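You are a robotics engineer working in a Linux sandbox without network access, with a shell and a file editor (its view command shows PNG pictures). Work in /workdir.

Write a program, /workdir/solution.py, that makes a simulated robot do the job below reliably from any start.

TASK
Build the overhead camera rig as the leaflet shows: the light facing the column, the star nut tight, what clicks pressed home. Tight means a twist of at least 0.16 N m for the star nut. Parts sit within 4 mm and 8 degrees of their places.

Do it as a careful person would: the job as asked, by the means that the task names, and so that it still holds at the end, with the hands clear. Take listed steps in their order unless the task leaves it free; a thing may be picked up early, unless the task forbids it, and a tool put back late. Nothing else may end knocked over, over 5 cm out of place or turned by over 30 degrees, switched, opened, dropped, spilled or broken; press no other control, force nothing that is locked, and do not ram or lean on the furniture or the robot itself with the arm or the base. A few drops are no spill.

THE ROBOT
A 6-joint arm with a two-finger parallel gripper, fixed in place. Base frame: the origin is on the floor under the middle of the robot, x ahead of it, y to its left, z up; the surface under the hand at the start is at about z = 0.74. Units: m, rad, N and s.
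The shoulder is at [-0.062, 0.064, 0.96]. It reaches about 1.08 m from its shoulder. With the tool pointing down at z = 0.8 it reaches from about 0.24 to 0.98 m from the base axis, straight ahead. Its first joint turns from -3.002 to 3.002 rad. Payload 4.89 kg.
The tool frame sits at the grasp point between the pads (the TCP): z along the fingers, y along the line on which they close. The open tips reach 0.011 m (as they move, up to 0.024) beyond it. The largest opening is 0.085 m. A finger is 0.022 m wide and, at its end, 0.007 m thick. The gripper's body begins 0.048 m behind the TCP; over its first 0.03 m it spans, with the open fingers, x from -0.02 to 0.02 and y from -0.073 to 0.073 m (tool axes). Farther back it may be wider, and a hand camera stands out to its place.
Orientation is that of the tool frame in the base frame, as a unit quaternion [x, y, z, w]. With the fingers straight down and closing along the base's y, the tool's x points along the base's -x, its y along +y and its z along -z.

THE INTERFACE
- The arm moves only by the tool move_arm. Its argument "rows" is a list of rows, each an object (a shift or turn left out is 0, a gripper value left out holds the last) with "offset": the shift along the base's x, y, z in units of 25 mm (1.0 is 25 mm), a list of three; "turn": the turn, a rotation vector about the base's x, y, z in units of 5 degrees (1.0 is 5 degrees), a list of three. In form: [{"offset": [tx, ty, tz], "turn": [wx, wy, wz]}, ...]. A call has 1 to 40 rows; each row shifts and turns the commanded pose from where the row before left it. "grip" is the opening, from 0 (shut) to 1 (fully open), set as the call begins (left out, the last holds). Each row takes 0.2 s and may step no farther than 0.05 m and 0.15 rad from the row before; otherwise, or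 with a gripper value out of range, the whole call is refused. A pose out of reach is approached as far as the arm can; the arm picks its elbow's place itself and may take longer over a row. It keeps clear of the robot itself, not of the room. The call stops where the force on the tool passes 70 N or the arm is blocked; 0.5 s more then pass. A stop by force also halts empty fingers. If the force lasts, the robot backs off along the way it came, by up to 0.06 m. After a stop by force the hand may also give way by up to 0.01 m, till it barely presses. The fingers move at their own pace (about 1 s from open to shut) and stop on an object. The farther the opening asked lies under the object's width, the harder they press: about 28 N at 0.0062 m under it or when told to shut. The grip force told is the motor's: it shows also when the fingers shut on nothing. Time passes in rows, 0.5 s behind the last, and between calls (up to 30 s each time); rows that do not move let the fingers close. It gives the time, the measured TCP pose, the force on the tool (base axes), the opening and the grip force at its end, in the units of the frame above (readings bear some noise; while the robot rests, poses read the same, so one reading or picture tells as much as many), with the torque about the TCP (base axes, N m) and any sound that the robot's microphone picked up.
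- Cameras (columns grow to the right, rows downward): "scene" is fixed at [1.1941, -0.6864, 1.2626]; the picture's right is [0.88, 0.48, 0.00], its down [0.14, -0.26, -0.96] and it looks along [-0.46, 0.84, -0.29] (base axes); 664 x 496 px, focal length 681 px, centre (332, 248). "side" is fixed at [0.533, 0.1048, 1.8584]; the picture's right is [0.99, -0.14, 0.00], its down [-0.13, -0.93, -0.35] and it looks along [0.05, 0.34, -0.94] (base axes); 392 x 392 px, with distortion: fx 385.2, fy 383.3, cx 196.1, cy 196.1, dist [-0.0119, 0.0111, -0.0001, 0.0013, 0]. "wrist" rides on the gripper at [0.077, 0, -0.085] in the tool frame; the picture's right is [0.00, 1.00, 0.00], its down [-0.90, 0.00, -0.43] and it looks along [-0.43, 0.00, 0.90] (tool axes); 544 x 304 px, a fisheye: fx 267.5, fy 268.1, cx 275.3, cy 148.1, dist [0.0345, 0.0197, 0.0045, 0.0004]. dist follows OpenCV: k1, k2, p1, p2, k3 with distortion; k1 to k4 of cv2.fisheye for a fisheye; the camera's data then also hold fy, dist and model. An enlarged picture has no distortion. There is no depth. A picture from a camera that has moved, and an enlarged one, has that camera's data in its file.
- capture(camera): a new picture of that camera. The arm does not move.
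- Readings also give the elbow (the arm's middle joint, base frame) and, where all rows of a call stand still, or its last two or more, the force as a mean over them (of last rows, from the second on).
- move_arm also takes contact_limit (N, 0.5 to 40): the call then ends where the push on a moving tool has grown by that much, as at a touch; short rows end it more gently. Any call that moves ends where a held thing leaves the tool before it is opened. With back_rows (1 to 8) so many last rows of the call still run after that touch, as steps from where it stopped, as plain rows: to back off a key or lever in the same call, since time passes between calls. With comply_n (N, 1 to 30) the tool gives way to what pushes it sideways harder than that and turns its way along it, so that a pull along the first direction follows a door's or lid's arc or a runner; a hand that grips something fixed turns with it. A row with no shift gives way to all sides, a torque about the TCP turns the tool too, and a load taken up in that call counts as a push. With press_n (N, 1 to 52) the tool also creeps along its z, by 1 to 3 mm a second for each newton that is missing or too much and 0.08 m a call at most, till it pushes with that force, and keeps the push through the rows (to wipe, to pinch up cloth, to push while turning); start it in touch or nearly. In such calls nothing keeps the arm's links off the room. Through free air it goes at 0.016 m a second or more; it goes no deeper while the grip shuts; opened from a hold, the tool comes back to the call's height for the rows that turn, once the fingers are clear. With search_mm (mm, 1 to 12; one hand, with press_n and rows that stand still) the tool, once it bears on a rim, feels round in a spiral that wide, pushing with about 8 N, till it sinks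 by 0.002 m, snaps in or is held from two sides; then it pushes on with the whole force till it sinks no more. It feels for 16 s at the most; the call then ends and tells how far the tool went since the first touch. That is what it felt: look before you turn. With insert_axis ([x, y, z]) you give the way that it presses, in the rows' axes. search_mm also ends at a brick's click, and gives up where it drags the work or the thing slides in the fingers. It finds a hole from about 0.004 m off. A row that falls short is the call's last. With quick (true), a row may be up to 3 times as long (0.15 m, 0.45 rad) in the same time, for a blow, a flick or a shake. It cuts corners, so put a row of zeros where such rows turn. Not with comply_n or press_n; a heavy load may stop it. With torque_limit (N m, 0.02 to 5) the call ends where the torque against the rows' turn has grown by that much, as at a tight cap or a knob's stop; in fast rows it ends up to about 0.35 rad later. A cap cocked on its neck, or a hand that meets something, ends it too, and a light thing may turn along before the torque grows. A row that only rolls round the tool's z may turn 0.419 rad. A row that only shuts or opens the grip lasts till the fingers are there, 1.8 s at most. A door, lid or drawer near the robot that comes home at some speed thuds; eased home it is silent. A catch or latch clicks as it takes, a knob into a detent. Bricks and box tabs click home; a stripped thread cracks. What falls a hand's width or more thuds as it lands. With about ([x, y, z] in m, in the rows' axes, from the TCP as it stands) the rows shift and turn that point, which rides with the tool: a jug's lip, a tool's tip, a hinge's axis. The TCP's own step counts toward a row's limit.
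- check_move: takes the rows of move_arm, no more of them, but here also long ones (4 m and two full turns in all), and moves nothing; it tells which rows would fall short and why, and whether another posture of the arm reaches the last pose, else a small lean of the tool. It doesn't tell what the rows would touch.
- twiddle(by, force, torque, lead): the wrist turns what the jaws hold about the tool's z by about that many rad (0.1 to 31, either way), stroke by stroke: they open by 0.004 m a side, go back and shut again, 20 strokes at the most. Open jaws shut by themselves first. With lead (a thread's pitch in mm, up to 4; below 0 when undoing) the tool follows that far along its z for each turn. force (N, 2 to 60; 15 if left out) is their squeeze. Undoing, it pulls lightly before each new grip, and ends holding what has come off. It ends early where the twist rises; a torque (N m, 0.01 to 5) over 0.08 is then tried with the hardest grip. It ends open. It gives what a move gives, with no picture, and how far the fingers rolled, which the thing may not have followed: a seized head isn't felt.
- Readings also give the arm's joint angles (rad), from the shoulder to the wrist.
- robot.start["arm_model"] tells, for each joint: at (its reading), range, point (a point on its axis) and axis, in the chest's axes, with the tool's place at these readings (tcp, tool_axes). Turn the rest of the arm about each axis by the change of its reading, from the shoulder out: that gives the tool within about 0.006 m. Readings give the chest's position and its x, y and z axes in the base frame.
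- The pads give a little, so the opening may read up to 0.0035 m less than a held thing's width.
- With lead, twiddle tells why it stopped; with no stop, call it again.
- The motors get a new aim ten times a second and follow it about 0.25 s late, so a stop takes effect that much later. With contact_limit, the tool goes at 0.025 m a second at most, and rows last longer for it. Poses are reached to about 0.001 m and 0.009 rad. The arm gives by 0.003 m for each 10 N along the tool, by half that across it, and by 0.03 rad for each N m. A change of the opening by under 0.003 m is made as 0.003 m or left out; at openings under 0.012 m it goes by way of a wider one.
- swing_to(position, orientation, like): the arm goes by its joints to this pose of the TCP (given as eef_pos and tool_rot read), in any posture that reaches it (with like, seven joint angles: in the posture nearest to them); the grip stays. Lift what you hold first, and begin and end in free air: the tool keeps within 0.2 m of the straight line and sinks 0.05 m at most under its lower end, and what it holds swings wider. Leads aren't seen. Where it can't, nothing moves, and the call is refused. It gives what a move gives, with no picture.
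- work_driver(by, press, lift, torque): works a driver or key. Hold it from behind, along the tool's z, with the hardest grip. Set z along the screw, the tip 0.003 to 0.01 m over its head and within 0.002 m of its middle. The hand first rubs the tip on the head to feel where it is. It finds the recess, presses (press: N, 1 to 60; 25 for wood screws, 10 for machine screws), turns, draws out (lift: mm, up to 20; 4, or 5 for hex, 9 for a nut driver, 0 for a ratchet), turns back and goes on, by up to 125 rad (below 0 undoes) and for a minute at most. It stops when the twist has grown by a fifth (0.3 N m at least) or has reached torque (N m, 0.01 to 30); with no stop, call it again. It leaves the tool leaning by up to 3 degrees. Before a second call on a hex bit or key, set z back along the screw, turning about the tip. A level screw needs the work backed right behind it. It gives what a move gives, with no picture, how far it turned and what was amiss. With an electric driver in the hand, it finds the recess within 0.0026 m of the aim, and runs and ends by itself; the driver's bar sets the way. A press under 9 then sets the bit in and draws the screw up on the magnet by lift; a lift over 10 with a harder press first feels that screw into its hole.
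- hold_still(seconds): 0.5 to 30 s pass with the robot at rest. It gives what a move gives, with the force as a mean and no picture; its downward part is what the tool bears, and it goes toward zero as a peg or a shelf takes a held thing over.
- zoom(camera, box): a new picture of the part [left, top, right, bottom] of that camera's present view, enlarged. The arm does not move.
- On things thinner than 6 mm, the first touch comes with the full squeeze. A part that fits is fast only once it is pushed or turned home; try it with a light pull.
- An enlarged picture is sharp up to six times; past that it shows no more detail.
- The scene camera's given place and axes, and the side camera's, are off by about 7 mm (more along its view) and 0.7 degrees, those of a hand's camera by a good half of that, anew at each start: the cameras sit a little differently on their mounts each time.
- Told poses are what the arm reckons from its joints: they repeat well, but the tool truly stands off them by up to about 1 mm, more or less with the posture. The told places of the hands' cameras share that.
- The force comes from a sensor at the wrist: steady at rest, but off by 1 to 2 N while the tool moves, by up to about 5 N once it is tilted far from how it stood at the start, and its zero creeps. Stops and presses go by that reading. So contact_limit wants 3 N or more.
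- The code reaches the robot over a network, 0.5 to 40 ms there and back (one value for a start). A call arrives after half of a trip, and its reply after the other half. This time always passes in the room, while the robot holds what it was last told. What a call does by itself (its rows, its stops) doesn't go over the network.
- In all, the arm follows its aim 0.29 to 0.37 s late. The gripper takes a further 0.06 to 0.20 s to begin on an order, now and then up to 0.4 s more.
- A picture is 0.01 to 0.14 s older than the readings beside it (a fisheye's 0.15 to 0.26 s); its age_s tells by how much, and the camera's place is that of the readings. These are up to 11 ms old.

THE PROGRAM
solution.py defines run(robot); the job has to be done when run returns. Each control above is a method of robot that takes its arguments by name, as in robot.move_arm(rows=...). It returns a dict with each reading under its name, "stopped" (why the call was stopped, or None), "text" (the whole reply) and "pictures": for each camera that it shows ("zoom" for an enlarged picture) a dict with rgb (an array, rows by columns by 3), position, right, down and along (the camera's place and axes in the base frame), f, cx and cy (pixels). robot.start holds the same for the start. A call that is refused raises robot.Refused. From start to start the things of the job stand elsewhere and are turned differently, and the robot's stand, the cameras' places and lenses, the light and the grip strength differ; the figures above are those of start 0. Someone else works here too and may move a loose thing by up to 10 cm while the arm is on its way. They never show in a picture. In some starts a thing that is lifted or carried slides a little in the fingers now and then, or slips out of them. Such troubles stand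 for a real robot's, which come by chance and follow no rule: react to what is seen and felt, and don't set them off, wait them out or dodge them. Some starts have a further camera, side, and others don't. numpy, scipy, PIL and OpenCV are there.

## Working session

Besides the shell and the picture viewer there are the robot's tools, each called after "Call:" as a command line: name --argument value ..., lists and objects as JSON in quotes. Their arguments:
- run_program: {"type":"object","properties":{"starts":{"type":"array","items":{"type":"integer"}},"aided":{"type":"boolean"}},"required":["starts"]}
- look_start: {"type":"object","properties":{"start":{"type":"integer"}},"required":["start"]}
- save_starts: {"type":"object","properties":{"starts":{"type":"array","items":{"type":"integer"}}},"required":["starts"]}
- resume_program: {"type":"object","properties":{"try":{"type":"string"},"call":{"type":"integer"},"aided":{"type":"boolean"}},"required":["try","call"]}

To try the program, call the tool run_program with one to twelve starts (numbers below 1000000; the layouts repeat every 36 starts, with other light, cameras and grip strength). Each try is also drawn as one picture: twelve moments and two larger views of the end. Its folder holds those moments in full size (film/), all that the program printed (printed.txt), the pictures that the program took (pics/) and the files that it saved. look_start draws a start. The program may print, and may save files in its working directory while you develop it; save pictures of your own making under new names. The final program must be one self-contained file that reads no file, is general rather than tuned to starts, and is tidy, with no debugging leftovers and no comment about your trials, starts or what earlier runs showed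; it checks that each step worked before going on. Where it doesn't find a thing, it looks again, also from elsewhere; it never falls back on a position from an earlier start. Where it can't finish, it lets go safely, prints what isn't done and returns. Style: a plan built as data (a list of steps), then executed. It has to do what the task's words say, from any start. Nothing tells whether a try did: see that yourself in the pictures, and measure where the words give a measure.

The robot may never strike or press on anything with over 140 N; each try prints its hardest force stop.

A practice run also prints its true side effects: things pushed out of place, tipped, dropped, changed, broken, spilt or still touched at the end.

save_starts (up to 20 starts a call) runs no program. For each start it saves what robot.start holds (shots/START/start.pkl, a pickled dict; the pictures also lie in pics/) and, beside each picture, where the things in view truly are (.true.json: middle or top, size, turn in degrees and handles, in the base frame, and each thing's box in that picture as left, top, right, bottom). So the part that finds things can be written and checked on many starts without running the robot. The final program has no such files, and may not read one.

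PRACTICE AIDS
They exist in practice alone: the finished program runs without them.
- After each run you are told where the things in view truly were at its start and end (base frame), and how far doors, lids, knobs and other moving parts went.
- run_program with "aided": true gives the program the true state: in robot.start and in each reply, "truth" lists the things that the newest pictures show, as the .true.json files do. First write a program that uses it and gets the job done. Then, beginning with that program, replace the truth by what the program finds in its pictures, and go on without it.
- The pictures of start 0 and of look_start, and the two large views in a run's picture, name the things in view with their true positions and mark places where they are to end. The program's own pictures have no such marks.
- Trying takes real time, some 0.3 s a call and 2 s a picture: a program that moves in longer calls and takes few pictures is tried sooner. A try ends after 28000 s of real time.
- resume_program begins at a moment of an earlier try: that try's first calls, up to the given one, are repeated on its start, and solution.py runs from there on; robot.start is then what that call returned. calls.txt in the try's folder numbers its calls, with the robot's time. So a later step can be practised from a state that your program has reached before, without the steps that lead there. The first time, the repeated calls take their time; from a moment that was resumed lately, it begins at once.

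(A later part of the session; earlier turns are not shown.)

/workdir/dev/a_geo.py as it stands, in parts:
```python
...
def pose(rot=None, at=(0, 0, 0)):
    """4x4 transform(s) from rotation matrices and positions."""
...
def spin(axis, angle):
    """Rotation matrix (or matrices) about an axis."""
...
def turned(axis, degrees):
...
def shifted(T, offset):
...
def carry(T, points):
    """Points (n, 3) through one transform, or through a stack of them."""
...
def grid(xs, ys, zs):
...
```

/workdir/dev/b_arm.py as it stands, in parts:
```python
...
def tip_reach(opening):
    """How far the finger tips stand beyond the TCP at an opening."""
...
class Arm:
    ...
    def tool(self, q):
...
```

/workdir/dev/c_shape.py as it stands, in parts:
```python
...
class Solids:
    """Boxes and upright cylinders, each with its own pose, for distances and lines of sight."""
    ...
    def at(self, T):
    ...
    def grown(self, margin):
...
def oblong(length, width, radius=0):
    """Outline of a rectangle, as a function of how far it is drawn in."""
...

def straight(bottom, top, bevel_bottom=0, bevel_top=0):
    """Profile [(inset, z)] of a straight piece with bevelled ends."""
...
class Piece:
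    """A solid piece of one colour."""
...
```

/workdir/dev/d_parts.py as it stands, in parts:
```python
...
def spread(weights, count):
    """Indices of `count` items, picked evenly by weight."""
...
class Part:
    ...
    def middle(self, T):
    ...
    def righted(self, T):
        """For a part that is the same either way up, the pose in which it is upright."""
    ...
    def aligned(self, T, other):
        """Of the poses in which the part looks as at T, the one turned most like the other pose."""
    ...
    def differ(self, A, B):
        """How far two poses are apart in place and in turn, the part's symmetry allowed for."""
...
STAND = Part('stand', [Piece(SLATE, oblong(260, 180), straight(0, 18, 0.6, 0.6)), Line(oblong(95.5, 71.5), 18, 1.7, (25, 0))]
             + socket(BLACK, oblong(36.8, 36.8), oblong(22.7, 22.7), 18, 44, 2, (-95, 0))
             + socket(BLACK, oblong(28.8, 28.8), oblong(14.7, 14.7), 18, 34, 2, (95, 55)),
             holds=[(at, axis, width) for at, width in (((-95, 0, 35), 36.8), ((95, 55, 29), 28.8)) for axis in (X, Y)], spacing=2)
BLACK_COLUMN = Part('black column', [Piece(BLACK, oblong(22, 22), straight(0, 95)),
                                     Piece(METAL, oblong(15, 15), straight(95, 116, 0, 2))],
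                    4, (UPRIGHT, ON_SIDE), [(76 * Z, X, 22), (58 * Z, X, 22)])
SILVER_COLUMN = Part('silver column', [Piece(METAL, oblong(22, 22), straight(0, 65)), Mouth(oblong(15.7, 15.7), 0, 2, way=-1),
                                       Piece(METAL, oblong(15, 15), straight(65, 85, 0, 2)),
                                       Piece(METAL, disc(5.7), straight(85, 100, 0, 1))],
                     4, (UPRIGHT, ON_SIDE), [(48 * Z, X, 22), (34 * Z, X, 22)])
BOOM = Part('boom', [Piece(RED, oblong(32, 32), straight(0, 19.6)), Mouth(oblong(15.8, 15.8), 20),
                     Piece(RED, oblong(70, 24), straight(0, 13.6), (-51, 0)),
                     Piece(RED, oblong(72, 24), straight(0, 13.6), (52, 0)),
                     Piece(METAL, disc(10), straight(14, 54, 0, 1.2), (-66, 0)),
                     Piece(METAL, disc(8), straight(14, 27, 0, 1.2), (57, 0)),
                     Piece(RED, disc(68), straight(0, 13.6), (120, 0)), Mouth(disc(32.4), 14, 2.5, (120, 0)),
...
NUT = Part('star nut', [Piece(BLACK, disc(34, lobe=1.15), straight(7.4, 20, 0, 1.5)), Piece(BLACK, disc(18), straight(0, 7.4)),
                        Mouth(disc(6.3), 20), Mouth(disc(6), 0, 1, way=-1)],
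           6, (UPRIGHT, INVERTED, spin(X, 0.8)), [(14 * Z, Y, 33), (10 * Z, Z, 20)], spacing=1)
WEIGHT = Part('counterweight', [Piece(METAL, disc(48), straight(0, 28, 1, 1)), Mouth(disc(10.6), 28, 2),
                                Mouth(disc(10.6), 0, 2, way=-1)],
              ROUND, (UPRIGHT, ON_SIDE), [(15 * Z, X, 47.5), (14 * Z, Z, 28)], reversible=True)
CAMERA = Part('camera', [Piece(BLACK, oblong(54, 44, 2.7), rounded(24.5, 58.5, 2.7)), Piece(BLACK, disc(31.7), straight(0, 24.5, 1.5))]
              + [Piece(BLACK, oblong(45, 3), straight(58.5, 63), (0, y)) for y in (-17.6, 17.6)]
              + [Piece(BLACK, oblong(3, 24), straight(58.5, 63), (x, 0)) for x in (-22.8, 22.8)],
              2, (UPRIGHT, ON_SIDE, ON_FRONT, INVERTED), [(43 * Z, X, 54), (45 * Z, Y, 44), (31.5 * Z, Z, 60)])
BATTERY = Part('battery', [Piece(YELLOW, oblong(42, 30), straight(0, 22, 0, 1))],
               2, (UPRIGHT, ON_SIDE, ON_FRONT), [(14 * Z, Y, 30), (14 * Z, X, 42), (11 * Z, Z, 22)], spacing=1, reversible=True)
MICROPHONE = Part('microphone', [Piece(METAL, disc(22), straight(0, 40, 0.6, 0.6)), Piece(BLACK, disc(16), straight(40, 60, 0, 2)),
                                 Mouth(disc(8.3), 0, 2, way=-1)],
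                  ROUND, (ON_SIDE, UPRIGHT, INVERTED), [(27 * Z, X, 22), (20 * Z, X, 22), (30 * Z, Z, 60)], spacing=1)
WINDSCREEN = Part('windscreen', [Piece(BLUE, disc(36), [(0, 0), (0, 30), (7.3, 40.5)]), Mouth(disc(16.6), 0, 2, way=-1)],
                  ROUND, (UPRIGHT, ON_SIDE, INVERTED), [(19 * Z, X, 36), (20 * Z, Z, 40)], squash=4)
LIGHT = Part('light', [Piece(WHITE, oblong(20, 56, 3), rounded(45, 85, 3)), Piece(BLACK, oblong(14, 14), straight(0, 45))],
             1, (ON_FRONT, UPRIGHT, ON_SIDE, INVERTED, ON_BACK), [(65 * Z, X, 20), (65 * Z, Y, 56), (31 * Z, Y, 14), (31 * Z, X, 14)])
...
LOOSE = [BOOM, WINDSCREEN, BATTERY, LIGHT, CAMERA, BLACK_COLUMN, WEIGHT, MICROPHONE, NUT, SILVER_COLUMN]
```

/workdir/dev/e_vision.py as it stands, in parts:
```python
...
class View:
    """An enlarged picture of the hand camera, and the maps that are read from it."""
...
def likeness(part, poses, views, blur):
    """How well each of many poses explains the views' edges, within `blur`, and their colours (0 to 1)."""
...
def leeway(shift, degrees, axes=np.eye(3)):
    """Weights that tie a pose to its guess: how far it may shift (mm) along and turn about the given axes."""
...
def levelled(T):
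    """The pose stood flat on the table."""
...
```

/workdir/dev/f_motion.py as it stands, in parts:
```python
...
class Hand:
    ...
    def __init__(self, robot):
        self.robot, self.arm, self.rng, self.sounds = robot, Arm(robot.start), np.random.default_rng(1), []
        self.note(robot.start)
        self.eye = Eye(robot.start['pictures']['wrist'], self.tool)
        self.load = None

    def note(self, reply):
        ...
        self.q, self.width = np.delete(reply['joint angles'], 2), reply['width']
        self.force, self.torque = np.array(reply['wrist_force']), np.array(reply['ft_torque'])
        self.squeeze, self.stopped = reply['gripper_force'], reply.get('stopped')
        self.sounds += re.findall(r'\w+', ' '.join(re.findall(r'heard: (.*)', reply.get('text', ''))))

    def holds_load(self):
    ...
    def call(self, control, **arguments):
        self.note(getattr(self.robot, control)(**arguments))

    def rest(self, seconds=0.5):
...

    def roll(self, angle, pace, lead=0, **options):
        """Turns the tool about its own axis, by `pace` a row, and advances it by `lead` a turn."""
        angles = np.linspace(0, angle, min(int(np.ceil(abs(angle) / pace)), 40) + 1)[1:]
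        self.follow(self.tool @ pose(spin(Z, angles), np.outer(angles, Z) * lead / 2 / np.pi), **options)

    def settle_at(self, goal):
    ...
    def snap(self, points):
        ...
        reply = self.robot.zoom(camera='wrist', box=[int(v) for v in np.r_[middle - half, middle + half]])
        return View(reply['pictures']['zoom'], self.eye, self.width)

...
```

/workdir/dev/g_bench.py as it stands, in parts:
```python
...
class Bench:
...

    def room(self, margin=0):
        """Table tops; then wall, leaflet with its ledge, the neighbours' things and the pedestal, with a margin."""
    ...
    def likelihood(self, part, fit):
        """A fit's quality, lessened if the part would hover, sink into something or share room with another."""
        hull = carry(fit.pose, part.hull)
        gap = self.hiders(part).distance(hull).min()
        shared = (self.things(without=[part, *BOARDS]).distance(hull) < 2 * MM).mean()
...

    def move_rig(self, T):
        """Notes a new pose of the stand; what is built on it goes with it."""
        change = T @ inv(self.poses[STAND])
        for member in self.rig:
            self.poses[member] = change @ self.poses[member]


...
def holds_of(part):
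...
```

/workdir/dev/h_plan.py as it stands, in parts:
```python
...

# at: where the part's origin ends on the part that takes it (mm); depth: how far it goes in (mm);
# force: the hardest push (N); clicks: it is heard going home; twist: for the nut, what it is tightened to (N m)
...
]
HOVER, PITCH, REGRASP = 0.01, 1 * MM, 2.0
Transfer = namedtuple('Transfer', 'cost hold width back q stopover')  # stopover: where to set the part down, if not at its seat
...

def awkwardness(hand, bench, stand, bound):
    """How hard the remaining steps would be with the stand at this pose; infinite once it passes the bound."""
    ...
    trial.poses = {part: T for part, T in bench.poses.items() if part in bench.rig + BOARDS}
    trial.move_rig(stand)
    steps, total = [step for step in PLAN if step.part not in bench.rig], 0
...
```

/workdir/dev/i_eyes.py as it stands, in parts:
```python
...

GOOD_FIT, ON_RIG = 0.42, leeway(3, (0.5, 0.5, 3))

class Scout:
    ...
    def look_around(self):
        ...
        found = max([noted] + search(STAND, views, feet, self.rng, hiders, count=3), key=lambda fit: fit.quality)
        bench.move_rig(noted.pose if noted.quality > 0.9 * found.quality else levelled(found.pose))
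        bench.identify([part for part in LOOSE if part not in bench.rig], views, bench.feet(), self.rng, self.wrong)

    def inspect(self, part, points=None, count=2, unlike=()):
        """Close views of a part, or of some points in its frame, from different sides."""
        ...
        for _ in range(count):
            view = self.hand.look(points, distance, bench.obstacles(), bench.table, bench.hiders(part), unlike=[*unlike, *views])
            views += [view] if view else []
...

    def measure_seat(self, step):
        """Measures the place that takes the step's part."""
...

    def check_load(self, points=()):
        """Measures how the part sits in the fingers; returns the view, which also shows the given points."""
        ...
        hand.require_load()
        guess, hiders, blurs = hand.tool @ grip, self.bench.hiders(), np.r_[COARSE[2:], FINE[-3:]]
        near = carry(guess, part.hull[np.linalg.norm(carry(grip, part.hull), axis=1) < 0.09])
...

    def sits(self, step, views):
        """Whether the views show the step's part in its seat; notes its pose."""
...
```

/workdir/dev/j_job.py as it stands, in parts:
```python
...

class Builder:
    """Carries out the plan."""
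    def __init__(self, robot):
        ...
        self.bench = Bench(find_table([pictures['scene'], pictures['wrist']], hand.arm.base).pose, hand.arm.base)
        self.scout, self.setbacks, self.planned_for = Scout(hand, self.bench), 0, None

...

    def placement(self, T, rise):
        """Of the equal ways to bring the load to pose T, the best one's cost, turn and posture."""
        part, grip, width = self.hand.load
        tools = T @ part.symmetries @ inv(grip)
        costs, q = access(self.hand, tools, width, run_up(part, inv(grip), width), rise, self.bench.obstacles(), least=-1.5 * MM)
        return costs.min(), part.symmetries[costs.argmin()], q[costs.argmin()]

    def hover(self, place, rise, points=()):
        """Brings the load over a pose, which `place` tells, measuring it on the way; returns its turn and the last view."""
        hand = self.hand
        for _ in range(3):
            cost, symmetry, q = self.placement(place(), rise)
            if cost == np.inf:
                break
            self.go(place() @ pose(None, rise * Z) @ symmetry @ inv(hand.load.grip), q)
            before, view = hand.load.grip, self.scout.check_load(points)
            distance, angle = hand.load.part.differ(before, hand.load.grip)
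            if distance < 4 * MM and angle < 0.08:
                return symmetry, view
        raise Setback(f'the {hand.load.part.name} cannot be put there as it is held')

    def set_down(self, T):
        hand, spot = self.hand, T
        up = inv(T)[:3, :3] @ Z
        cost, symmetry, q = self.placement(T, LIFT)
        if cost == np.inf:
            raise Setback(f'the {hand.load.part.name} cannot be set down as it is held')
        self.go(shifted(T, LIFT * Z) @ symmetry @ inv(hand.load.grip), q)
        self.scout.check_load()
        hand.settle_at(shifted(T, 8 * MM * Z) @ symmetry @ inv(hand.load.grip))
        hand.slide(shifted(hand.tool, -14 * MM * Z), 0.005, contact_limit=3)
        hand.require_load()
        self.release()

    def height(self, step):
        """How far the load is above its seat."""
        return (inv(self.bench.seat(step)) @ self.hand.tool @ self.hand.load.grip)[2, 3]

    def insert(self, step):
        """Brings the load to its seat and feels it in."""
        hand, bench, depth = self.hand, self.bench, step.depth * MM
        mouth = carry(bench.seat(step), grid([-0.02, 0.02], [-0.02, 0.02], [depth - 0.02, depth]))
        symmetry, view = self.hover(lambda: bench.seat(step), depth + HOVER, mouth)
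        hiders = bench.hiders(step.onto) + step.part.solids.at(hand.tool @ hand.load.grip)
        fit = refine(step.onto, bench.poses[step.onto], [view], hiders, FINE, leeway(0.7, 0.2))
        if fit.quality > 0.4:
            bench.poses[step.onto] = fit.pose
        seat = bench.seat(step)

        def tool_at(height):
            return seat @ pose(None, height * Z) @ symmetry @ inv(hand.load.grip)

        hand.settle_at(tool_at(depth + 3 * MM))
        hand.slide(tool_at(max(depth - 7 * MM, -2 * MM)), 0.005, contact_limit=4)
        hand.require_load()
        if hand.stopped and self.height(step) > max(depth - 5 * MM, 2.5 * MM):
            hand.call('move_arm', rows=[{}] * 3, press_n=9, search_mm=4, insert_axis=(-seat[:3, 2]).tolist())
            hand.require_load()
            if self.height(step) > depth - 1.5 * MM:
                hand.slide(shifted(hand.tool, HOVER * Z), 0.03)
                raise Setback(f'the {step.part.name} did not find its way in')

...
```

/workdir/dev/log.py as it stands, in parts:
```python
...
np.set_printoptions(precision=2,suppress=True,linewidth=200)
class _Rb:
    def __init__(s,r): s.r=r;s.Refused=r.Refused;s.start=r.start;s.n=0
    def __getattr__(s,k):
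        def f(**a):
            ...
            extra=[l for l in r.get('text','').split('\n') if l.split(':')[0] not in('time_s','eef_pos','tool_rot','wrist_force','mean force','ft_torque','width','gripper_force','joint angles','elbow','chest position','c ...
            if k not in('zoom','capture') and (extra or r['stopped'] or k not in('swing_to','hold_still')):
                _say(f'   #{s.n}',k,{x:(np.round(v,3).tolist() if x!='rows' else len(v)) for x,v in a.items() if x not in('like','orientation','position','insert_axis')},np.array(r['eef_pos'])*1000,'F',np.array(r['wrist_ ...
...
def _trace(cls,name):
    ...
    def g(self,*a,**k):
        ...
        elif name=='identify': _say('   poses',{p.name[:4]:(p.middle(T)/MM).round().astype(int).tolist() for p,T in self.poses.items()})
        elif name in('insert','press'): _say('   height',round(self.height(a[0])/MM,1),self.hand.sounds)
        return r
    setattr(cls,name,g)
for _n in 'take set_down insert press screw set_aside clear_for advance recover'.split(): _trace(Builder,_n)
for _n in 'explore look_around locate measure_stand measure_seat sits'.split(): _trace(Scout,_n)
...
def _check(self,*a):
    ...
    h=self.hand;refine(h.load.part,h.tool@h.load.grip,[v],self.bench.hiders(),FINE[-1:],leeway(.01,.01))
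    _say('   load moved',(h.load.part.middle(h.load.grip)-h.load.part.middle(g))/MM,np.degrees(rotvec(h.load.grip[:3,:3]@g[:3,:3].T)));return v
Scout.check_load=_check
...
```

View /tmp/m.png

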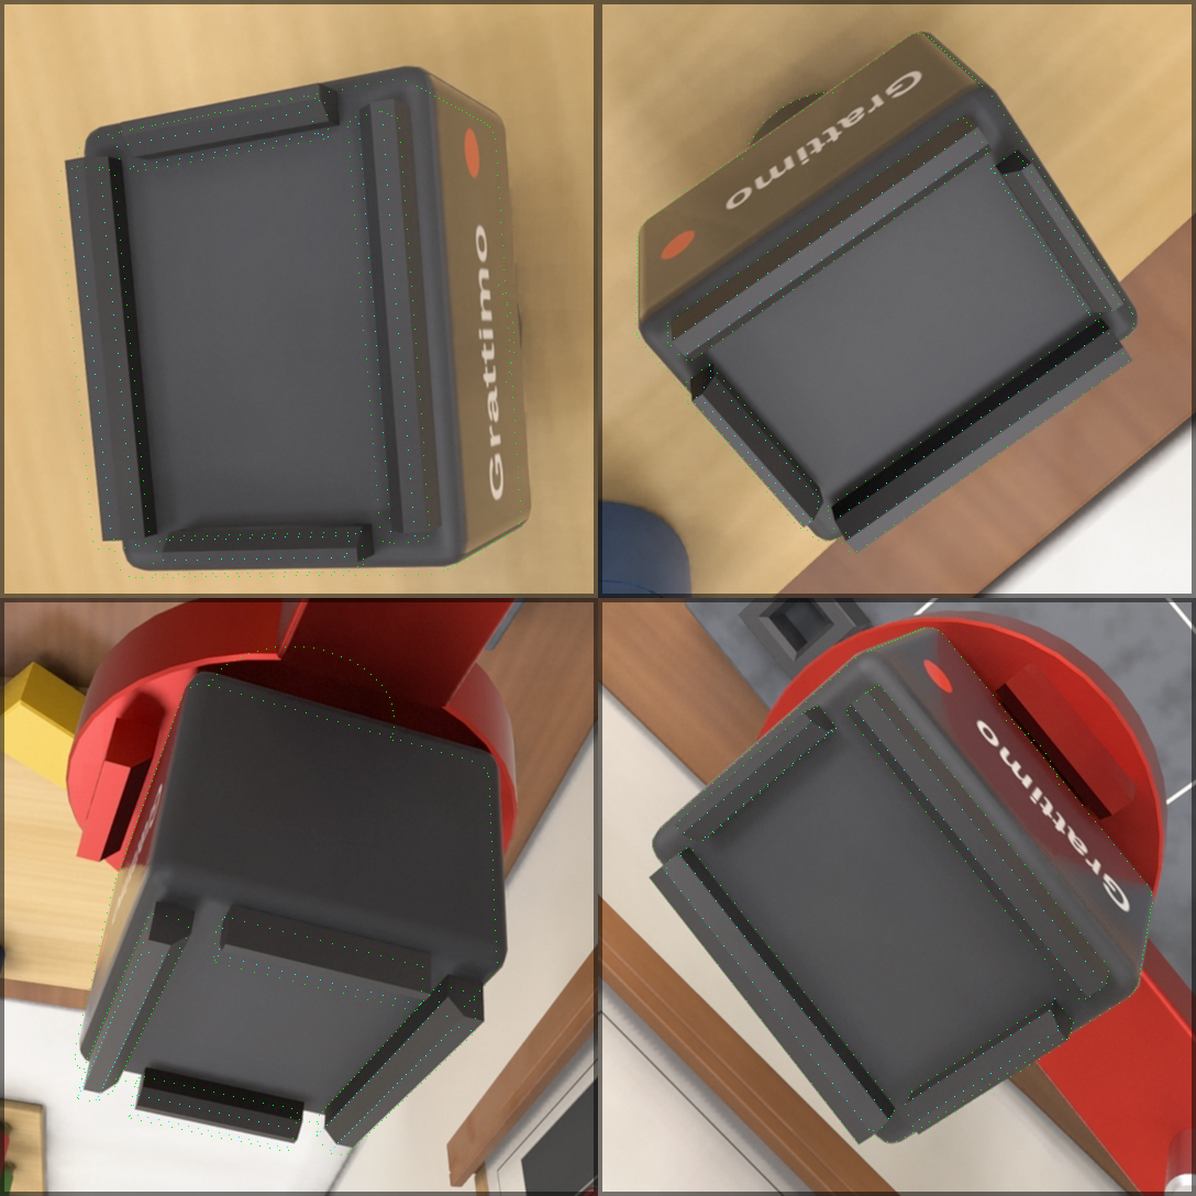

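```bash
cd /workdir && python3 - <<'E'
import re
def sub(f,a,b,n=1):
    s=open(f).read(); assert s.count(a)>=1,(f,a); open(f,'w').write(s.replace(a,b) if n==0 else s.replace(a,b,n))
sub('dev/c_shape.py','''def straight(''','''def rail(length, inner, outer, degrees):
    """Outline of a bar that lies beside the middle, turned about it; only its inner face is drawn in."""
    half, rot = length / 2, spin(Z, np.radians(degrees))[:2, :2]
    return lambda inset: np.array([(half, outer), (-half, outer), (-half, inner + inset), (half, inner + inset)]) @ rot.T


def straight(''')
sub('dev/d_parts.py','''              + [Piece(BLACK, oblong(45, 3), straight(58.5, 63), (0, y)) for y in (-17.6, 17.6)]
              + [Piece(BLACK, oblong(3, 24), straight(58.5, 63), (x, 0)) for x in (-22.8, 22.8)],''','''              + [Piece(BLACK, rail(44, 15.4, 20, degrees), straight(58.5, 63.5, 0, 2)) for degrees in (0, 180)]
              + [Piece(BLACK, rail(24, 21.4, 25, degrees), straight(58.5, 63.5, 0, 2)) for degrees in (90, 270)],''')
sub('dev/d_parts.py','oblong(54, 44, 2.7)','oblong(53.7, 43.7, 2.7)')
# hand
sub('dev/f_motion.py','''        self.robot, self.arm, self.rng, self.sounds = robot, Arm(robot.start), np.random.default_rng(1), []
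        self.note(robot.start)
        self.eye = Eye(robot.start['pictures']['wrist'], self.tool)
        self.load = None
''','''        self.robot, self.arm, self.rng = robot, Arm(robot.start), np.random.default_rng(1)
        self.load, self.clicks, self.pops = None, 0, 0
        self.note(robot.start)
        self.eye, self.idle = Eye(robot.start['pictures']['wrist'], self.tool), self.wrench
''')
sub('dev/f_motion.py','''        self.force, self.torque = np.array(reply['wrist_force']), np.array(reply['ft_torque'])
        self.squeeze, self.stopped = reply['gripper_force'], reply.get('stopped')
        self.sounds += re.findall(r'\\w+', ' '.join(re.findall(r'heard: (.*)', reply.get('text', ''))))
''','''        self.wrench = np.array([reply.get('mean force', reply['wrist_force']), reply['ft_torque']])
        self.squeeze, self.stopped = reply['gripper_force'], reply.get('stopped')
        self.listen(reply)

    def listen(self, reply):
        """Counts the joints heard letting go (pops), and those heard going home less these (clicks)."""
        heard = ' '.join(re.findall(r'heard: (.*)', reply.get('text', '')))
        self.pops += heard.count('pop')
        self.clicks += heard.count('snap') + heard.count('click') - heard.count('pop')

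    @property
    def pull(self):
        return (self.idle - self.wrench)[0, 2]

    @property
    def twist(self):
        return (self.idle - self.wrench)[1] @ self.tool[:3, 2]
''')
sub('dev/f_motion.py','''        self.note(getattr(self.robot, control)(**arguments))
''','''        reply = getattr(self.robot, control)(**arguments)
        self.note(reply)
        if 'mean force' in reply and self.squeeze < 2:
            self.idle = self.wrench
''')
sub('dev/f_motion.py','''    def roll(self, angle, pace, lead=0, **options):
        """Turns the tool about its own axis, by `pace` a row, and advances it by `lead` a turn."""
        angles = np.linspace(0, angle, min(int(np.ceil(abs(angle) / pace)), 40) + 1)[1:]
        self.follow(self.tool @ pose(spin(Z, angles), np.outer(angles, Z) * lead / 2 / np.pi), **options)
''','''    def roll(self, angle, pace=0.13, advance=0, **options):
        """Turns the tool about its own axis, by `pace` a row, while it advances along it."""
        shares = np.linspace(0, 1, int(np.clip(np.ceil(abs(angle) / pace), 1, 40)) + 1)[1:]
        self.follow(self.tool @ pose(spin(Z, shares * angle), np.outer(shares, advance * Z)), **options)

    def bear(self, way, force, rows=4, **options):
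        self.call('move_arm', rows=[{}] * rows, press_n=float(force), insert_axis=way.tolist(), **options)

    def push(self, way, most, enough):
        """Presses along a way, harder and harder, until that is enough or the tool slides on; then eases off."""
        for force in np.append(np.arange(6, most - 1, 4), most):
            before = self.tool[:3, 3]
            self.bear(way, force)
            if enough() or (force > 16 and (self.tool[:3, 3] - before) @ way > 4 * MM):
                break
        self.bear(way, 1, rows=8)

    def tug(self, limit):
        """Pulls upward with up to this force: True if what the fingers hold stays, False if it comes along."""
        start = self.tool[2, 3]
        for _ in range(24):
            self.follow(np.array([shifted(self.tool, MM * Z)] * 3))
            if self.pull > limit:
                self.bear(-Z, 1, rows=8)
                return True
            if self.tool[2, 3] - start > 3 * MM:
                break
        return False
''')
sub('dev/f_motion.py','''        return View(reply['pictures']['zoom']''','''        self.listen(reply)
        return View(reply['pictures']['zoom']''')
# bench
sub('dev/g_bench.py','''    def move_rig(self, T):
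        """Notes a new pose of the stand; what is built on it goes with it."""
        change = T @ inv(self.poses[STAND])
        for member in self.rig:
            self.poses[member] = change @ self.poses[member]
''','''    def move(self, base, T):
        """Notes a new pose of a part of the rig; what is built on it goes with it."""
        change, members = T @ inv(self.poses[base]), [base]
        for step in PLAN:
            if step.onto in members and step.part in self.poses and (step.part in self.rig or self.at_seat(step.part)):
                members.append(step.part)
        self.poses.update({member: change @ self.poses[member] for member in members})
''')
sub('dev/g_bench.py','''    def room(self''','''    def at_seat(self, part, T=None):
        """Whether the part, as noted or at pose T, is in its seat or on top of it."""
        step, T = STEP_FOR[part], self.poses.get(part) if T is None else T
        if T is None or step.onto not in self.rig:
            return False
        x, y, z = part.middle(inv(self.seat(step)) @ T) - part.centre
        return np.hypot(x, y) < 0.025 and -0.02 < z < step.depth * MM + 0.02

    def room(self''')
sub('dev/g_bench.py','''        hull = carry(fit.pose, part.hull)
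        gap =''','''        if self.at_seat(part, fit.pose):
            return fit.quality
        hull = carry(fit.pose, part.hull)
        gap =''')
s=open('dev/h_plan.py').read()
a=s.index('# at: where');b=s.index('HOVER, PITCH')
s=s[:a]+'''# at: where the part's origin ends on the part that takes it (mm); depth: how far it goes in (mm); weight: the part's (N);
# force: the hardest push (N); lean: of that push toward the column (rad); clicks: it is heard going home; twist: N m
Step = namedtuple('Step', 'part onto at depth weight force lean clicks twist', defaults=[0, False, 0])
PLAN = [
    Step(BLACK_COLUMN, STAND, at=(-95, 0, 18), depth=26, weight=1.2, force=36, clicks=True),
    Step(SILVER_COLUMN, BLACK_COLUMN, at=(0, 0, 95), depth=21, weight=1.0, force=36, clicks=True),
    Step(BOOM, SILVER_COLUMN, at=(0, 0, 65), depth=35, weight=1.6, force=14),
    Step(NUT, SILVER_COLUMN, at=(0, 0, 85), depth=15, weight=0.2, force=36, twist=0.28),
    Step(WEIGHT, BOOM, at=(-66, 0, 14), depth=40, weight=3.9, force=10),
    Step(CAMERA, BOOM, at=(120, 0, -10.5), depth=24.5, weight=1.6, force=8),
    Step(BATTERY, CAMERA, at=(0, 0, 58.5), depth=5, weight=0.5, force=34, lean=0.36, clicks=True),
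    Step(MICROPHONE, BOOM, at=(57, 0, 14), depth=13, weight=0.8, force=34, clicks=True),
    Step(WINDSCREEN, MICROPHONE, at=(0, 0, 40), depth=20, weight=0.1, force=14),
    Step(LIGHT, STAND, at=(95, 55, 18), depth=16, weight=0.6, force=36, clicks=True),
]
STEP_FOR = {step.part: step for step in PLAN}
'''+s[b:]
s=s.replace("HOVER, PITCH, REGRASP = 0.01, 1 * MM, 2.0","HOVER, PITCH, THREAD, REGRASP = 0.01, 1 * MM, 7.4 * MM, 2.0").replace('trial.move_rig(stand)','trial.move(STAND, stand)')
s=s.replace('''def awkwardness(''','''def plan_hold(hand, bench, part, rise=0, extra=0):
    """How to take hold of a part that stays where it is, or nearly."""
    holds, here = holds_of(part), reach(hand, part, bench.poses[part], rise, bench.obstacles(part))
    k = np.argmin(here.costs + extra)
    if (here.costs + extra)[k] == np.inf:
        raise Setback(f'there is no way to take hold of the {part.name}')
    return Transfer(here.costs[k], here.poses[k], holds.widths[k], holds.backs[k], here.q[k], None)


def awkwardness(''')
open('dev/h_plan.py','w').write(s)
s=open('dev/i_eyes.py').read()
s=s.replace('bench.move_rig(','bench.move(STAND, ').replace("GOOD_FIT, ON_RIG = 0.42, leeway(3, (0.5, 0.5, 3))","GOOD_FIT, STEADY = 0.42, np.r_[COARSE, FINE[-3:]]")
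a=s.index('    def measure_seat');b=s.index('    def check_load')
s=s[:a]+'''    def follow_up(self, base, views):
        """Measures a part of the rig anew, if the views show enough of it; False if they don't show it as expected."""
        bench, hiders = self.bench, self.bench.hiders(base)
        if base is CAMERA:
            found = self.follow_up(BOOM, views)
            seat = CAMERA.aligned(bench.seat(STEP_FOR[CAMERA]), bench.poses[CAMERA])
            fit = refine(base, seat, views, bench.hiders(base), STEADY, leeway(0.7, (0.4, 0.4, 4)) if found else leeway(3, (1, 1, 4)))
        else:
            guess, tie = bench.poses[base], FLAT if base is STAND else leeway(4, (1, 1, 3))
            others = scattered(base, guess, self.rng, 6, (1.5, 1.5, 2), count=1500)
            others = others[distinct(base, others, likeness(base, others, views, 1.5 * MM), 3, 3 * MM)]
            fits = [refine(base, levelled(T) if base is STAND else T, views, hiders, STEADY, tie) for T in [guess, *others]]
            fit = max([fits[0]] + [fit for fit in fits[1:] if fit.quality > 1.15 * fits[0].quality], key=lambda fit: fit.quality)
        if fit.quality < GOOD_FIT - 0.08 or fit.shown < 80:
            return False
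        bench.move(base, fit.pose)
        return True

    def surroundings(self, step, within):
        """Points of the rig near a step's seat, in the frame of the part that takes it."""
        bench, seat = self.bench, (np.array(step.at) + step.depth * Z) * MM
        points = step.onto.hull
        if step.onto is CAMERA:
            points = np.r_[points, carry(inv(bench.poses[CAMERA]) @ bench.poses[BOOM], BOOM.hull)]
        return points[np.linalg.norm(points - seat, axis=1) < within]

    def measure_seat(self, step):
        """Measures the place that takes the step's part; False if the part that offers it is not to be seen there."""
        views = self.inspect(step.onto, self.surroundings(step, 0.09))
        if self.follow_up(step.onto, views):
            return True
        self.measure_stand()
        return self.follow_up(step.onto, self.inspect(step.onto, self.surroundings(step, 0.12), 3, views))

'''+s[b:]
a=s.index('    def sits')
s=s[:a]+'''    def view_seat(self, step):
        """Views of the step's part in its seat and of what bears it."""
        seated = step.part.hull[::3] + np.array(step.at) * MM
        return self.inspect(step.onto, np.r_[seated, self.surroundings(step, 0.06)[::2]], through=step.part)

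    def sits(self, step, views):
        """Whether the views show the step's part in its seat; notes its pose."""
        bench, part = self.bench, step.part
        self.follow_up(step.onto, views)
        seat, hiders = bench.seat(step), bench.hiders(part)
        starts = [seat @ turned(Z, degrees) for degrees in ((0, 20, 40) if step.twist else (0,))]
        tie = leeway(1.5, (2, 2, 4) if part is BOOM else (1, 1, 6))
        home = max((refine(part, T, views, hiders, STEADY, tie) for T in starts), key=lambda fit: fit.quality)
        astray = sift(part, scattered(part, seat, self.rng, 8, 12), views, self.rng, hiders, 2)
        fit = max([home] + [fit._replace(quality=fit.quality / 1.2) for fit in astray], key=lambda fit: fit.quality)
        T = part.righted(fit.pose) if step.twist else part.aligned(part.righted(fit.pose), seat)
        bench.poses[part] = T @ turned(Z, 180) if part is LIGHT and light_vote(T, views, hiders) < -0.2 else T
        across, height, tilt, turn = self.misfit(step, bench.poses[part])
        return fit.quality > 0.3 and np.hypot(across, height) < 3.3 * MM and max(tilt, turn) < np.radians(6.5)
'''
s=s.replace("def inspect(self, part, points=None, count=2, unlike=()):","def inspect(self, part, points=None, count=2, unlike=(), through=None):").replace("bench.table, bench.hiders(part), unlike=[*unlike, *views])","bench.table, bench.hiders(part, through), unlike=[*unlike, *views])")
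s=s.replace("guess, hiders, blurs = hand.tool @ grip, self.bench.hiders(), np.r_[COARSE[2:], FINE[-3:]]","guess, hiders, blurs = hand.tool @ grip, self.bench.hiders(), STEADY[2:]")
open('dev/i_eyes.py','w').write(s)

s=open('dev/j_job.py').read()
a=s.index('    def set_down');
s=s[:a]+'''    def set_down(self, T):
        """Stands the load at a pose on the table and lets go of it."""
        hand = self.hand
        symmetry, _ = self.hover(T, LIFT * Z)
        hand.settle_at(shifted(T, 8 * MM * Z) @ symmetry @ inv(hand.load.grip))
        hand.slide(shifted(hand.tool, -14 * MM * Z), 0.005, contact_limit=3)
        hand.require_load()
        self.release()

    def height(self, step):
        """How far the load is above its seat."""
        return (inv(self.bench.seat(step)) @ self.hand.tool @ self.hand.load.grip)[2, 3]

    def way_in(self, step):
        """The direction in which the step's part is pressed."""
        return self.bench.poses[STAND][:3, :3] @ spin(Y, step.lean) @ -Z

    def line_up(self, step):
        """Brings the load just over its seat, checking both on the way."""
        hand, bench, depth = self.hand, self.bench, step.depth * MM
        seat = bench.seat(step)
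        mouth = carry(seat, grid([-0.02, 0.02], [-0.02, 0.02], [depth - 0.02, depth]))
        symmetry, view = self.hover(seat, (depth + HOVER) * seat[:3, 2], mouth)
        hiders = bench.hiders(step.onto) + step.part.solids.at(hand.tool @ hand.load.grip)
        fit = refine(step.onto, bench.poses[step.onto], [view], hiders, FINE, leeway(0.7, 0.2))
        if fit.quality > 0.4:
            bench.move(step.onto, fit.pose)
        elif fit.quality < 0.12 and fit.shown > 60:
            raise Setback(f'the {step.onto.name} has moved')
        hand.settle_at(bench.seat(step) @ pose(None, (depth + 3 * MM) * Z) @ symmetry @ inv(hand.load.grip))

    def lower(self, step):
        """Feels the load down into its seat, searching for the opening if it meets the rim."""
        hand, down = self.hand, -self.bench.seat(step)[:3, 2]
        entered = THREAD + 3 * MM if step.twist else np.clip(step.depth / 2, 4, 6) * MM
        for attempt in range(4):
            for height, speed in ((step.depth * MM - 7 * MM, 0.005), (-1.5 * MM, 0.01)):
                if self.height(step) > max(height, -1.5 * MM) + MM:
                    hand.slide(shifted(hand.tool, (self.height(step) - height) * down), speed, contact_limit=4 + attempt)
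                    if hand.stopped:
                        break
            hand.require_load()
            if self.height(step) < entered:
                return
            if attempt in (1, 2):
                hand.bear(down, 9, search_mm=4)
                hand.bear(down, 1)
        hand.slide(shifted(hand.tool, (self.height(step) - step.depth * MM - HOVER) * down), 0.03)
        raise Setback(f'the {step.part.name} did not find its way in')

    def press(self, step):
        """Pushes the load home as hard as the hold allows; True if something clicked."""
        hand, before = self.hand, self.hand.clicks
        if step.clicks or step.twist:
            hand.push(self.way_in(step), min(step.force, PAD_FRICTION * hand.squeeze), lambda: hand.clicks > before)
        elif self.height(step) > 1.5 * MM:
            hand.push(self.way_in(step), step.force, lambda: self.height(step) < 0)
        hand.require_load()
        hand.load = hand.load._replace(grip=inv(hand.tool) @ shifted(hand.tool @ hand.load.grip, max(-self.height(step), 0) * Z))
        return hand.clicks > before

    def tamp(self, step):
        """Presses a part that stands in its seat with the shut finger tips."""
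        hand, bench, before = self.hand, self.bench, self.hand.clicks
        top = carry(bench.poses[step.part], step.part.corners[:, 2].max() * Z[None])
        heading, lean, roll = np.radians(grid(np.arange(0, 360, 45), [0, 15, 30], np.arange(0, 360, 45))).T
        rot = spin(Z, heading) @ spin(Y, np.pi - lean) @ spin(Z, roll)
        tools = pose(rot, top - rot[..., 2] * tip_reach(0))
        costs, q = access(hand, tools, 0, 0, LIFT, bench.obstacles(step.part))
        k = np.argmin(costs + 3 * lean)
        if costs[k] == np.inf:
            raise Setback(f'there is no way to press on the {step.part.name}')
        hand.grip(0)
        self.go(shifted(tools[k], LIFT * Z), q[k])
        hand.slide(shifted(tools[k], -4 * MM * Z), 0.01, contact_limit=4)
        hand.push(self.way_in(step), step.force, lambda: hand.clicks > before)
        hand.slide(shifted(hand.tool, LIFT * Z), 0.05)

    def secure(self):
        """Tries the column with a light pull at the nut, and presses home any joint of it that has let go."""
        hand, bench, nut = self.hand, self.bench, STEP_FOR[NUT]
        weight = sum(step.weight for step in PLAN if step.part in bench.rig or bench.at_seat(step.part))
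        for _ in range(5):
            if not hand.load:
                views = self.scout.view_seat(nut)
                self.scout.sits(nut, views)
                self.take(NUT, plan_hold(hand, bench, NUT), views)
            if hand.tug(weight + LIGHT_PULL):
                hand.pops = 0
                return
            if not self.press(nut):
                self.release()
                self.tamp(nut)
        raise Setback('the column does not hold')

    def free_roll(self):
        """The range of the last joint within which the hand can turn where it is."""
        hand = self.hand
        q = np.tile(hand.q, (121, 1))
        q[:, 5] = np.linspace(hand.arm.low[5] + 0.1, hand.arm.high[5] - 0.1, len(q))
        world = self.bench.obstacles(BOOM, SILVER_COLUMN)
        gaps = np.minimum(arm_gap(hand.arm, q, world), finger_gap(hand.arm.tool(q), hand.load.width + 3 * SIDE_GAP, world))
        blocked = q[gaps < min(2 * MM, gaps[np.abs(q[:, 5] - hand.q[5]).argmin()] - MM), 5]
        return max([q[0, 5], *blocked[blocked < hand.q[5]] + 0.05]), min([q[-1, 5], *blocked[blocked > hand.q[5]] - 0.05])

    def unwind(self):
        """Takes the twist off the nut; if it has made a joint of the column let go, presses that home."""
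        if self.hand.twist > 0.12:
            self.hand.roll(-0.025)
        if self.hand.pops:
            self.secure()

    def regrip(self, step, height):
        """Opens, turns back by whole points of the star, goes down to the nut's height and shuts again."""
        hand, point = self.hand, np.pi / 3
        self.unwind()
        back = np.floor((hand.q[5] - self.free_roll()[0]) / point) * point
        hand.grip(hand.load.width + 3 * SIDE_GAP)
        hand.roll(-back, 0.4, self.height(step) - height)
        hand.grip(0)
        if abs(hand.width - hand.load.width) > 3 * MM:
            raise Setback('the fingers have lost the star nut')

    def screw(self, step):
        """Runs the held nut down, stroke by stroke, and tightens it."""
        hand, height = self.hand, self.height(step)
        for _ in range(60):
            if self.free_roll()[1] - hand.q[5] < 0.8:
                self.regrip(step, max(height, 0))
            start, end = hand.q[5], self.free_roll()[1]
            stroke = min(end - start, 5.2)
            if hand.twist < 0.07:
                hand.roll(stroke, 0.13, stroke / 2 / np.pi * PITCH, torque_limit=0.07)
            for creep in range(60):
                if hand.twist >= step.twist:
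                    self.unwind()
                    return self.secure()
                if end - hand.q[5] < 0.03 or (creep > 8 and hand.twist < 0.07):
                    break
                hand.roll(0.025 if hand.twist > 0.15 else 0.05)
            height -= (hand.q[5] - start) / 2 / np.pi * PITCH
            if height < -THREAD:
                break
        raise Setback('the star nut does not get tight')

    def set_aside(self, part, keep_out=Solids()):
        views = self.scout.locate(part)
        transfer = plan_transfer(self.hand, self.bench, part, None, keep_out, self.setbacks / 2)
        if transfer.cost == np.inf:
            raise Setback(f'the {part.name} cannot be moved out of the way')
        self.take(part, transfer, views)
        self.lift(LIFT)
        self.set_down(transfer.stopover)

    def make_room(self):
        """Draws the stand clear of the wall, if the rig cannot be built where it is."""
        hand, bench = self.hand, self.bench
        for _ in range(5):
            if self.planned_for is not None and STAND.differ(self.planned_for, bench.poses[STAND])[0] < 5 * MM:
                return
            shift = plan_shift(hand, bench)
            if shift is None:
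                self.planned_for = bench.poses[STAND]
                return
            goal, swept, blockers = shift
            for part in blockers:
                self.set_aside(part, swept)
            now, there = bench.poses[STAND], reach(hand, STAND, goal, 0, bench.obstacles(*bench.rig))
            self.take(STAND, plan_hold(hand, bench, STAND, extra=there.costs), [])
            hand.follow(between(now, goal, np.linspace(0, 1, 26)[1:]) @ inv(hand.load.grip), contact_limit=35)
            self.release()
            bench.poses[STAND], moved = now, bench.poses[STAND]
            bench.move(STAND, moved)
            self.scout.measure_stand()

    def clear_for(self, part):
        """Sets aside a neighbour that keeps the fingers from a part."""
        hand, bench = self.hand, self.bench
        T, loose = bench.poses[part], [other for other in bench.poses if other in LOOSE and other not in [part, *bench.rig]]
        for other in sorted(loose, key=lambda other: np.linalg.norm(other.middle(bench.poses[other]) - part.middle(T)))[:3]:
            if reach(hand, part, T, LIFT, bench.obstacles(part, other)).costs.min() < np.inf:
                return self.set_aside(other, part.solids.at(T).grown(0.06))
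        raise Setback(f'there is no way to take the {part.name}')

    def bring(self, step):
        """Takes the step's part and brings it into its seat; False if it only got as far as a stopover."""
        hand, bench, part = self.hand, self.bench, step.part
        views = self.scout.locate(part)
        across, height, tilt, turn = self.scout.misfit(step, bench.poses[part])
        if across < 3.5 * MM and -5 * MM < height < step.depth * MM - 2 * MM and max(tilt, turn) < 0.12:
            upright = np.where(holds_of(part).poses[:, 2, 2] < -0.99, 0, np.inf if step.twist else 0.3)
            self.take(part, plan_hold(hand, bench, part, 4 * MM, upright), views)
            if step.clicks and hand.tug(step.weight + LIGHT_PULL / (3 if part is BATTERY else 1)):
                self.fast.add(part)
        else:
            rise = max(LIFT, bench.at_seat(part) * (step.depth * MM + HOVER - height))
            transfer = plan_transfer(hand, bench, part, seat_costs(hand, bench, step), whim=self.setbacks / 2)
            if transfer.cost == np.inf:
                self.clear_for(part)
                return False
            self.take(part, transfer, views)
            self.fast.discard(part)
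            self.lift(rise)
            if transfer.stopover is not None:
                self.set_down(transfer.stopover)
                return False
            self.line_up(step)
        if part not in self.fast:
            self.lower(step)
        return True

    def make_fast(self, step):
        """Goes on until the step's click has been heard and every joint that let go is home again."""
        hand = self.hand
        for attempt in range(3):
            if hand.clicks < step.clicks and hand.pops and NUT in self.fast:
                self.secure()
                self.release()
            if hand.clicks >= step.clicks or not step.clicks or step.part in self.fast:
                return self.fast.add(step.part)
            if attempt < 2:
                self.tamp(step)
        raise Setback(f'the {step.part.name} did not click')

    def advance(self, step):
        """Takes the step's part one move nearer to its seat; adds it to the rig once it is seen to sit."""
        hand, bench, scout, part = self.hand, self.bench, self.scout, step.part
        if not scout.measure_seat(step):
            if step.onto is bench.rig[-1] is not STAND:
                bench.rig.pop()
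            raise Setback(f'the {step.onto.name} is not in its place')
        self.make_room()
        placed = bench.at_seat(part) and (part in self.fast or not (step.clicks or step.twist))
        if not (placed and scout.sits(step, scout.view_seat(step))):
            if not self.bring(step):
                return
            if step.twist:
                self.screw(step)
                self.fast.add(part)
            elif part not in self.fast and self.press(step) and not hand.pops:
                self.fast.add(part)
            self.release()
            if not scout.sits(step, scout.view_seat(step)):
                raise Setback(f'the {part.name} does not sit')
        self.make_fast(step)
        bench.rig.append(part)
        hand.clicks, hand.pops, self.setbacks = 0, 0 if NUT in self.fast else hand.pops, 0

    def review(self):
        """Looks the finished rig over; a part that does not seem to sit any more is taken off the list of what is done."""
        bench, steps = self.bench, [step for step in PLAN if step.onto in (BOOM, CAMERA, MICROPHONE)]
        points = np.concatenate([carry(bench.poses[part], part.hull[::4]) for part in [BOOM] + [step.part for step in steps]])
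        views = self.scout.inspect(BOOM, carry(inv(bench.poses[BOOM]), points), 3)
        for step in steps:
            if step.onto not in bench.rig or not self.scout.sits(step, views):
                bench.rig.remove(step.part)

    def let_go(self):
        """Frees the hand: leaves the load in its seat if it is in there, else sets it down on the table."""
        hand, bench = self.hand, self.bench
        if not hand.load:
            return
        hand.rest()
        part, step = hand.load.part, STEP_FOR.get(hand.load.part)
        T = hand.tool @ hand.load.grip
        if not hand.holds_load():
            hand.load = None
            if step and not bench.at_seat(part, T):
                return self.scout.look_around()
            bench.poses[part] = T
            return hand.spread(bench.obstacles())
        if not step or (bench.at_seat(part, T) and self.height(step) < step.depth * MM):
            return self.release()
        poses, _ = stopovers(hand, bench, part, hand.tool[:3, 3])
        self.set_down(min(poses, key=lambda T: self.placement(T, LIFT * Z)[0] + self.setbacks * hand.rng.random()))

    def missing(self):
        return [step for step in PLAN if step.part not in self.bench.rig]

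    def proceed(self):
        """Does the next thing that is due; False when nothing is left."""
        self.let_go()
        if STAND not in self.bench.poses:
            self.scout.explore()
        elif self.missing():
            self.advance(self.missing()[0])
        elif self.reviews < 2:
            self.review()
            self.reviews += 1 if self.missing() else 2
        else:
            return False
        return True


def run(robot):
    builder = Builder(robot)
    for _ in range(80):
        try:
            if not builder.proceed():
                break
        except Setback as setback:
            print(setback)
            builder.setbacks += 1
            if builder.setbacks > 4:
                break
    if builder.missing():
        print('not done:', ', '.join(step.part.name for step in builder.missing()))
'''
a=s.index('    def placement');b=s.index('    def set_down')
s=s[:a]+'''    def placement(self, T, rise):
        """Of the equal ways to bring the load down to pose T, the best one's cost, turn and posture."""
        part, grip, width = self.hand.load
        tools, back = T @ part.symmetries @ inv(grip), run_up(part, inv(grip), width)
        costs, q = access(self.hand, tools, width, back, rise[2], self.bench.obstacles(), least=-1.5 * MM)
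        return costs.min(), part.symmetries[costs.argmin()], q[costs.argmin()]

    def hover(self, T, rise, points=()):
        """Brings the load over a pose and measures it there; returns its turn and a view that shows the points, too."""
        hand = self.hand
        for _ in range(3):
            cost, symmetry, q = self.placement(T, rise)
            if cost == np.inf:
                break
            self.go(shifted(T, rise) @ symmetry @ inv(hand.load.grip), q)
            before, view = hand.load.grip, self.scout.check_load(points)
            distance, angle = hand.load.part.differ(before, hand.load.grip)
            if distance < 4 * MM and angle < 0.08:
                return symmetry, view
        raise Setback(f'the {hand.load.part.name} cannot be put there as it is held')

'''+s[b:]
s=s.replace('''class Builder:''','''PAD_FRICTION, LIGHT_PULL = 0.75, 3.0


class Builder:''').replace("self.scout, self.setbacks, self.planned_for = Scout(hand, self.bench), 0, None","self.scout, self.planned_for, self.fast = Scout(hand, self.bench), None, set()\n        self.setbacks = self.reviews = 0")
open('dev/j_job.py','w').write(s)
s=open('dev/log.py').read()
s=s.replace("elif name in('insert','press'): _say('   height',round(self.height(a[0])/MM,1),self.hand.sounds)","elif name in('lower','press'): _say('   height',round(self.height(a[0])/MM,1),self.hand.clicks,self.hand.pops)")
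s=s.replace("'take set_down insert press screw set_aside clear_for advance recover'","'take set_down line_up lower press tamp secure screw set_aside clear_for advance review'")
s=s.replace("_say('   load moved',","_say('   load',round(h.pull,1),'N moved',")
s=s.replace("class _Rb:","_fu=Scout.follow_up\ndef _follow(self,base,views):\n    g=self.bench.poses[base];_quiet[0]+=1\n    try: r=_fu(self,base,views)\n    finally: _quiet[0]-=1\n    T=self.bench.poses[base];f=refine(base,T,views,self.bench.hiders(base),FINE[-1:],leeway(.01,.01))\n    _say('   follow',base.name,r,(base.middle(T)-base.middle(g))/MM);return r\nScout.follow_up=_follow\nclass _Rb:")
s=s.replace("if k not in('zoom','capture') and","if k=='zoom' and 'heard' in r['text']: _say('   zoom heard')\n            if k not in('zoom','capture') and")
open('dev/log.py','w').write(s)
E
grep -n move_rig dev/*.py; dev/mk.sh dev/log.py && cd dev && python3 -c "from lib import *; print(spin(Y,0.36)@-Z)"; python3 -m pyflakes ../solution.py 2>&1 | head
```

```text
dev/t5.py:18:        g=inv(table)@r[0];e=inv(table)@bench.poses[STAND];out.append(f'shift {(g-e)[:2,3]/MM} {np.degrees(rotvec(g[:3,:3]@e[:3,:3].T)[2]):.0f} {[p.name for p in r[2]]}');bench.move_rig(r[0])
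2136 solution.py
[-0.35  0.   -0.94]
python3.13: No module named pyflakes
```

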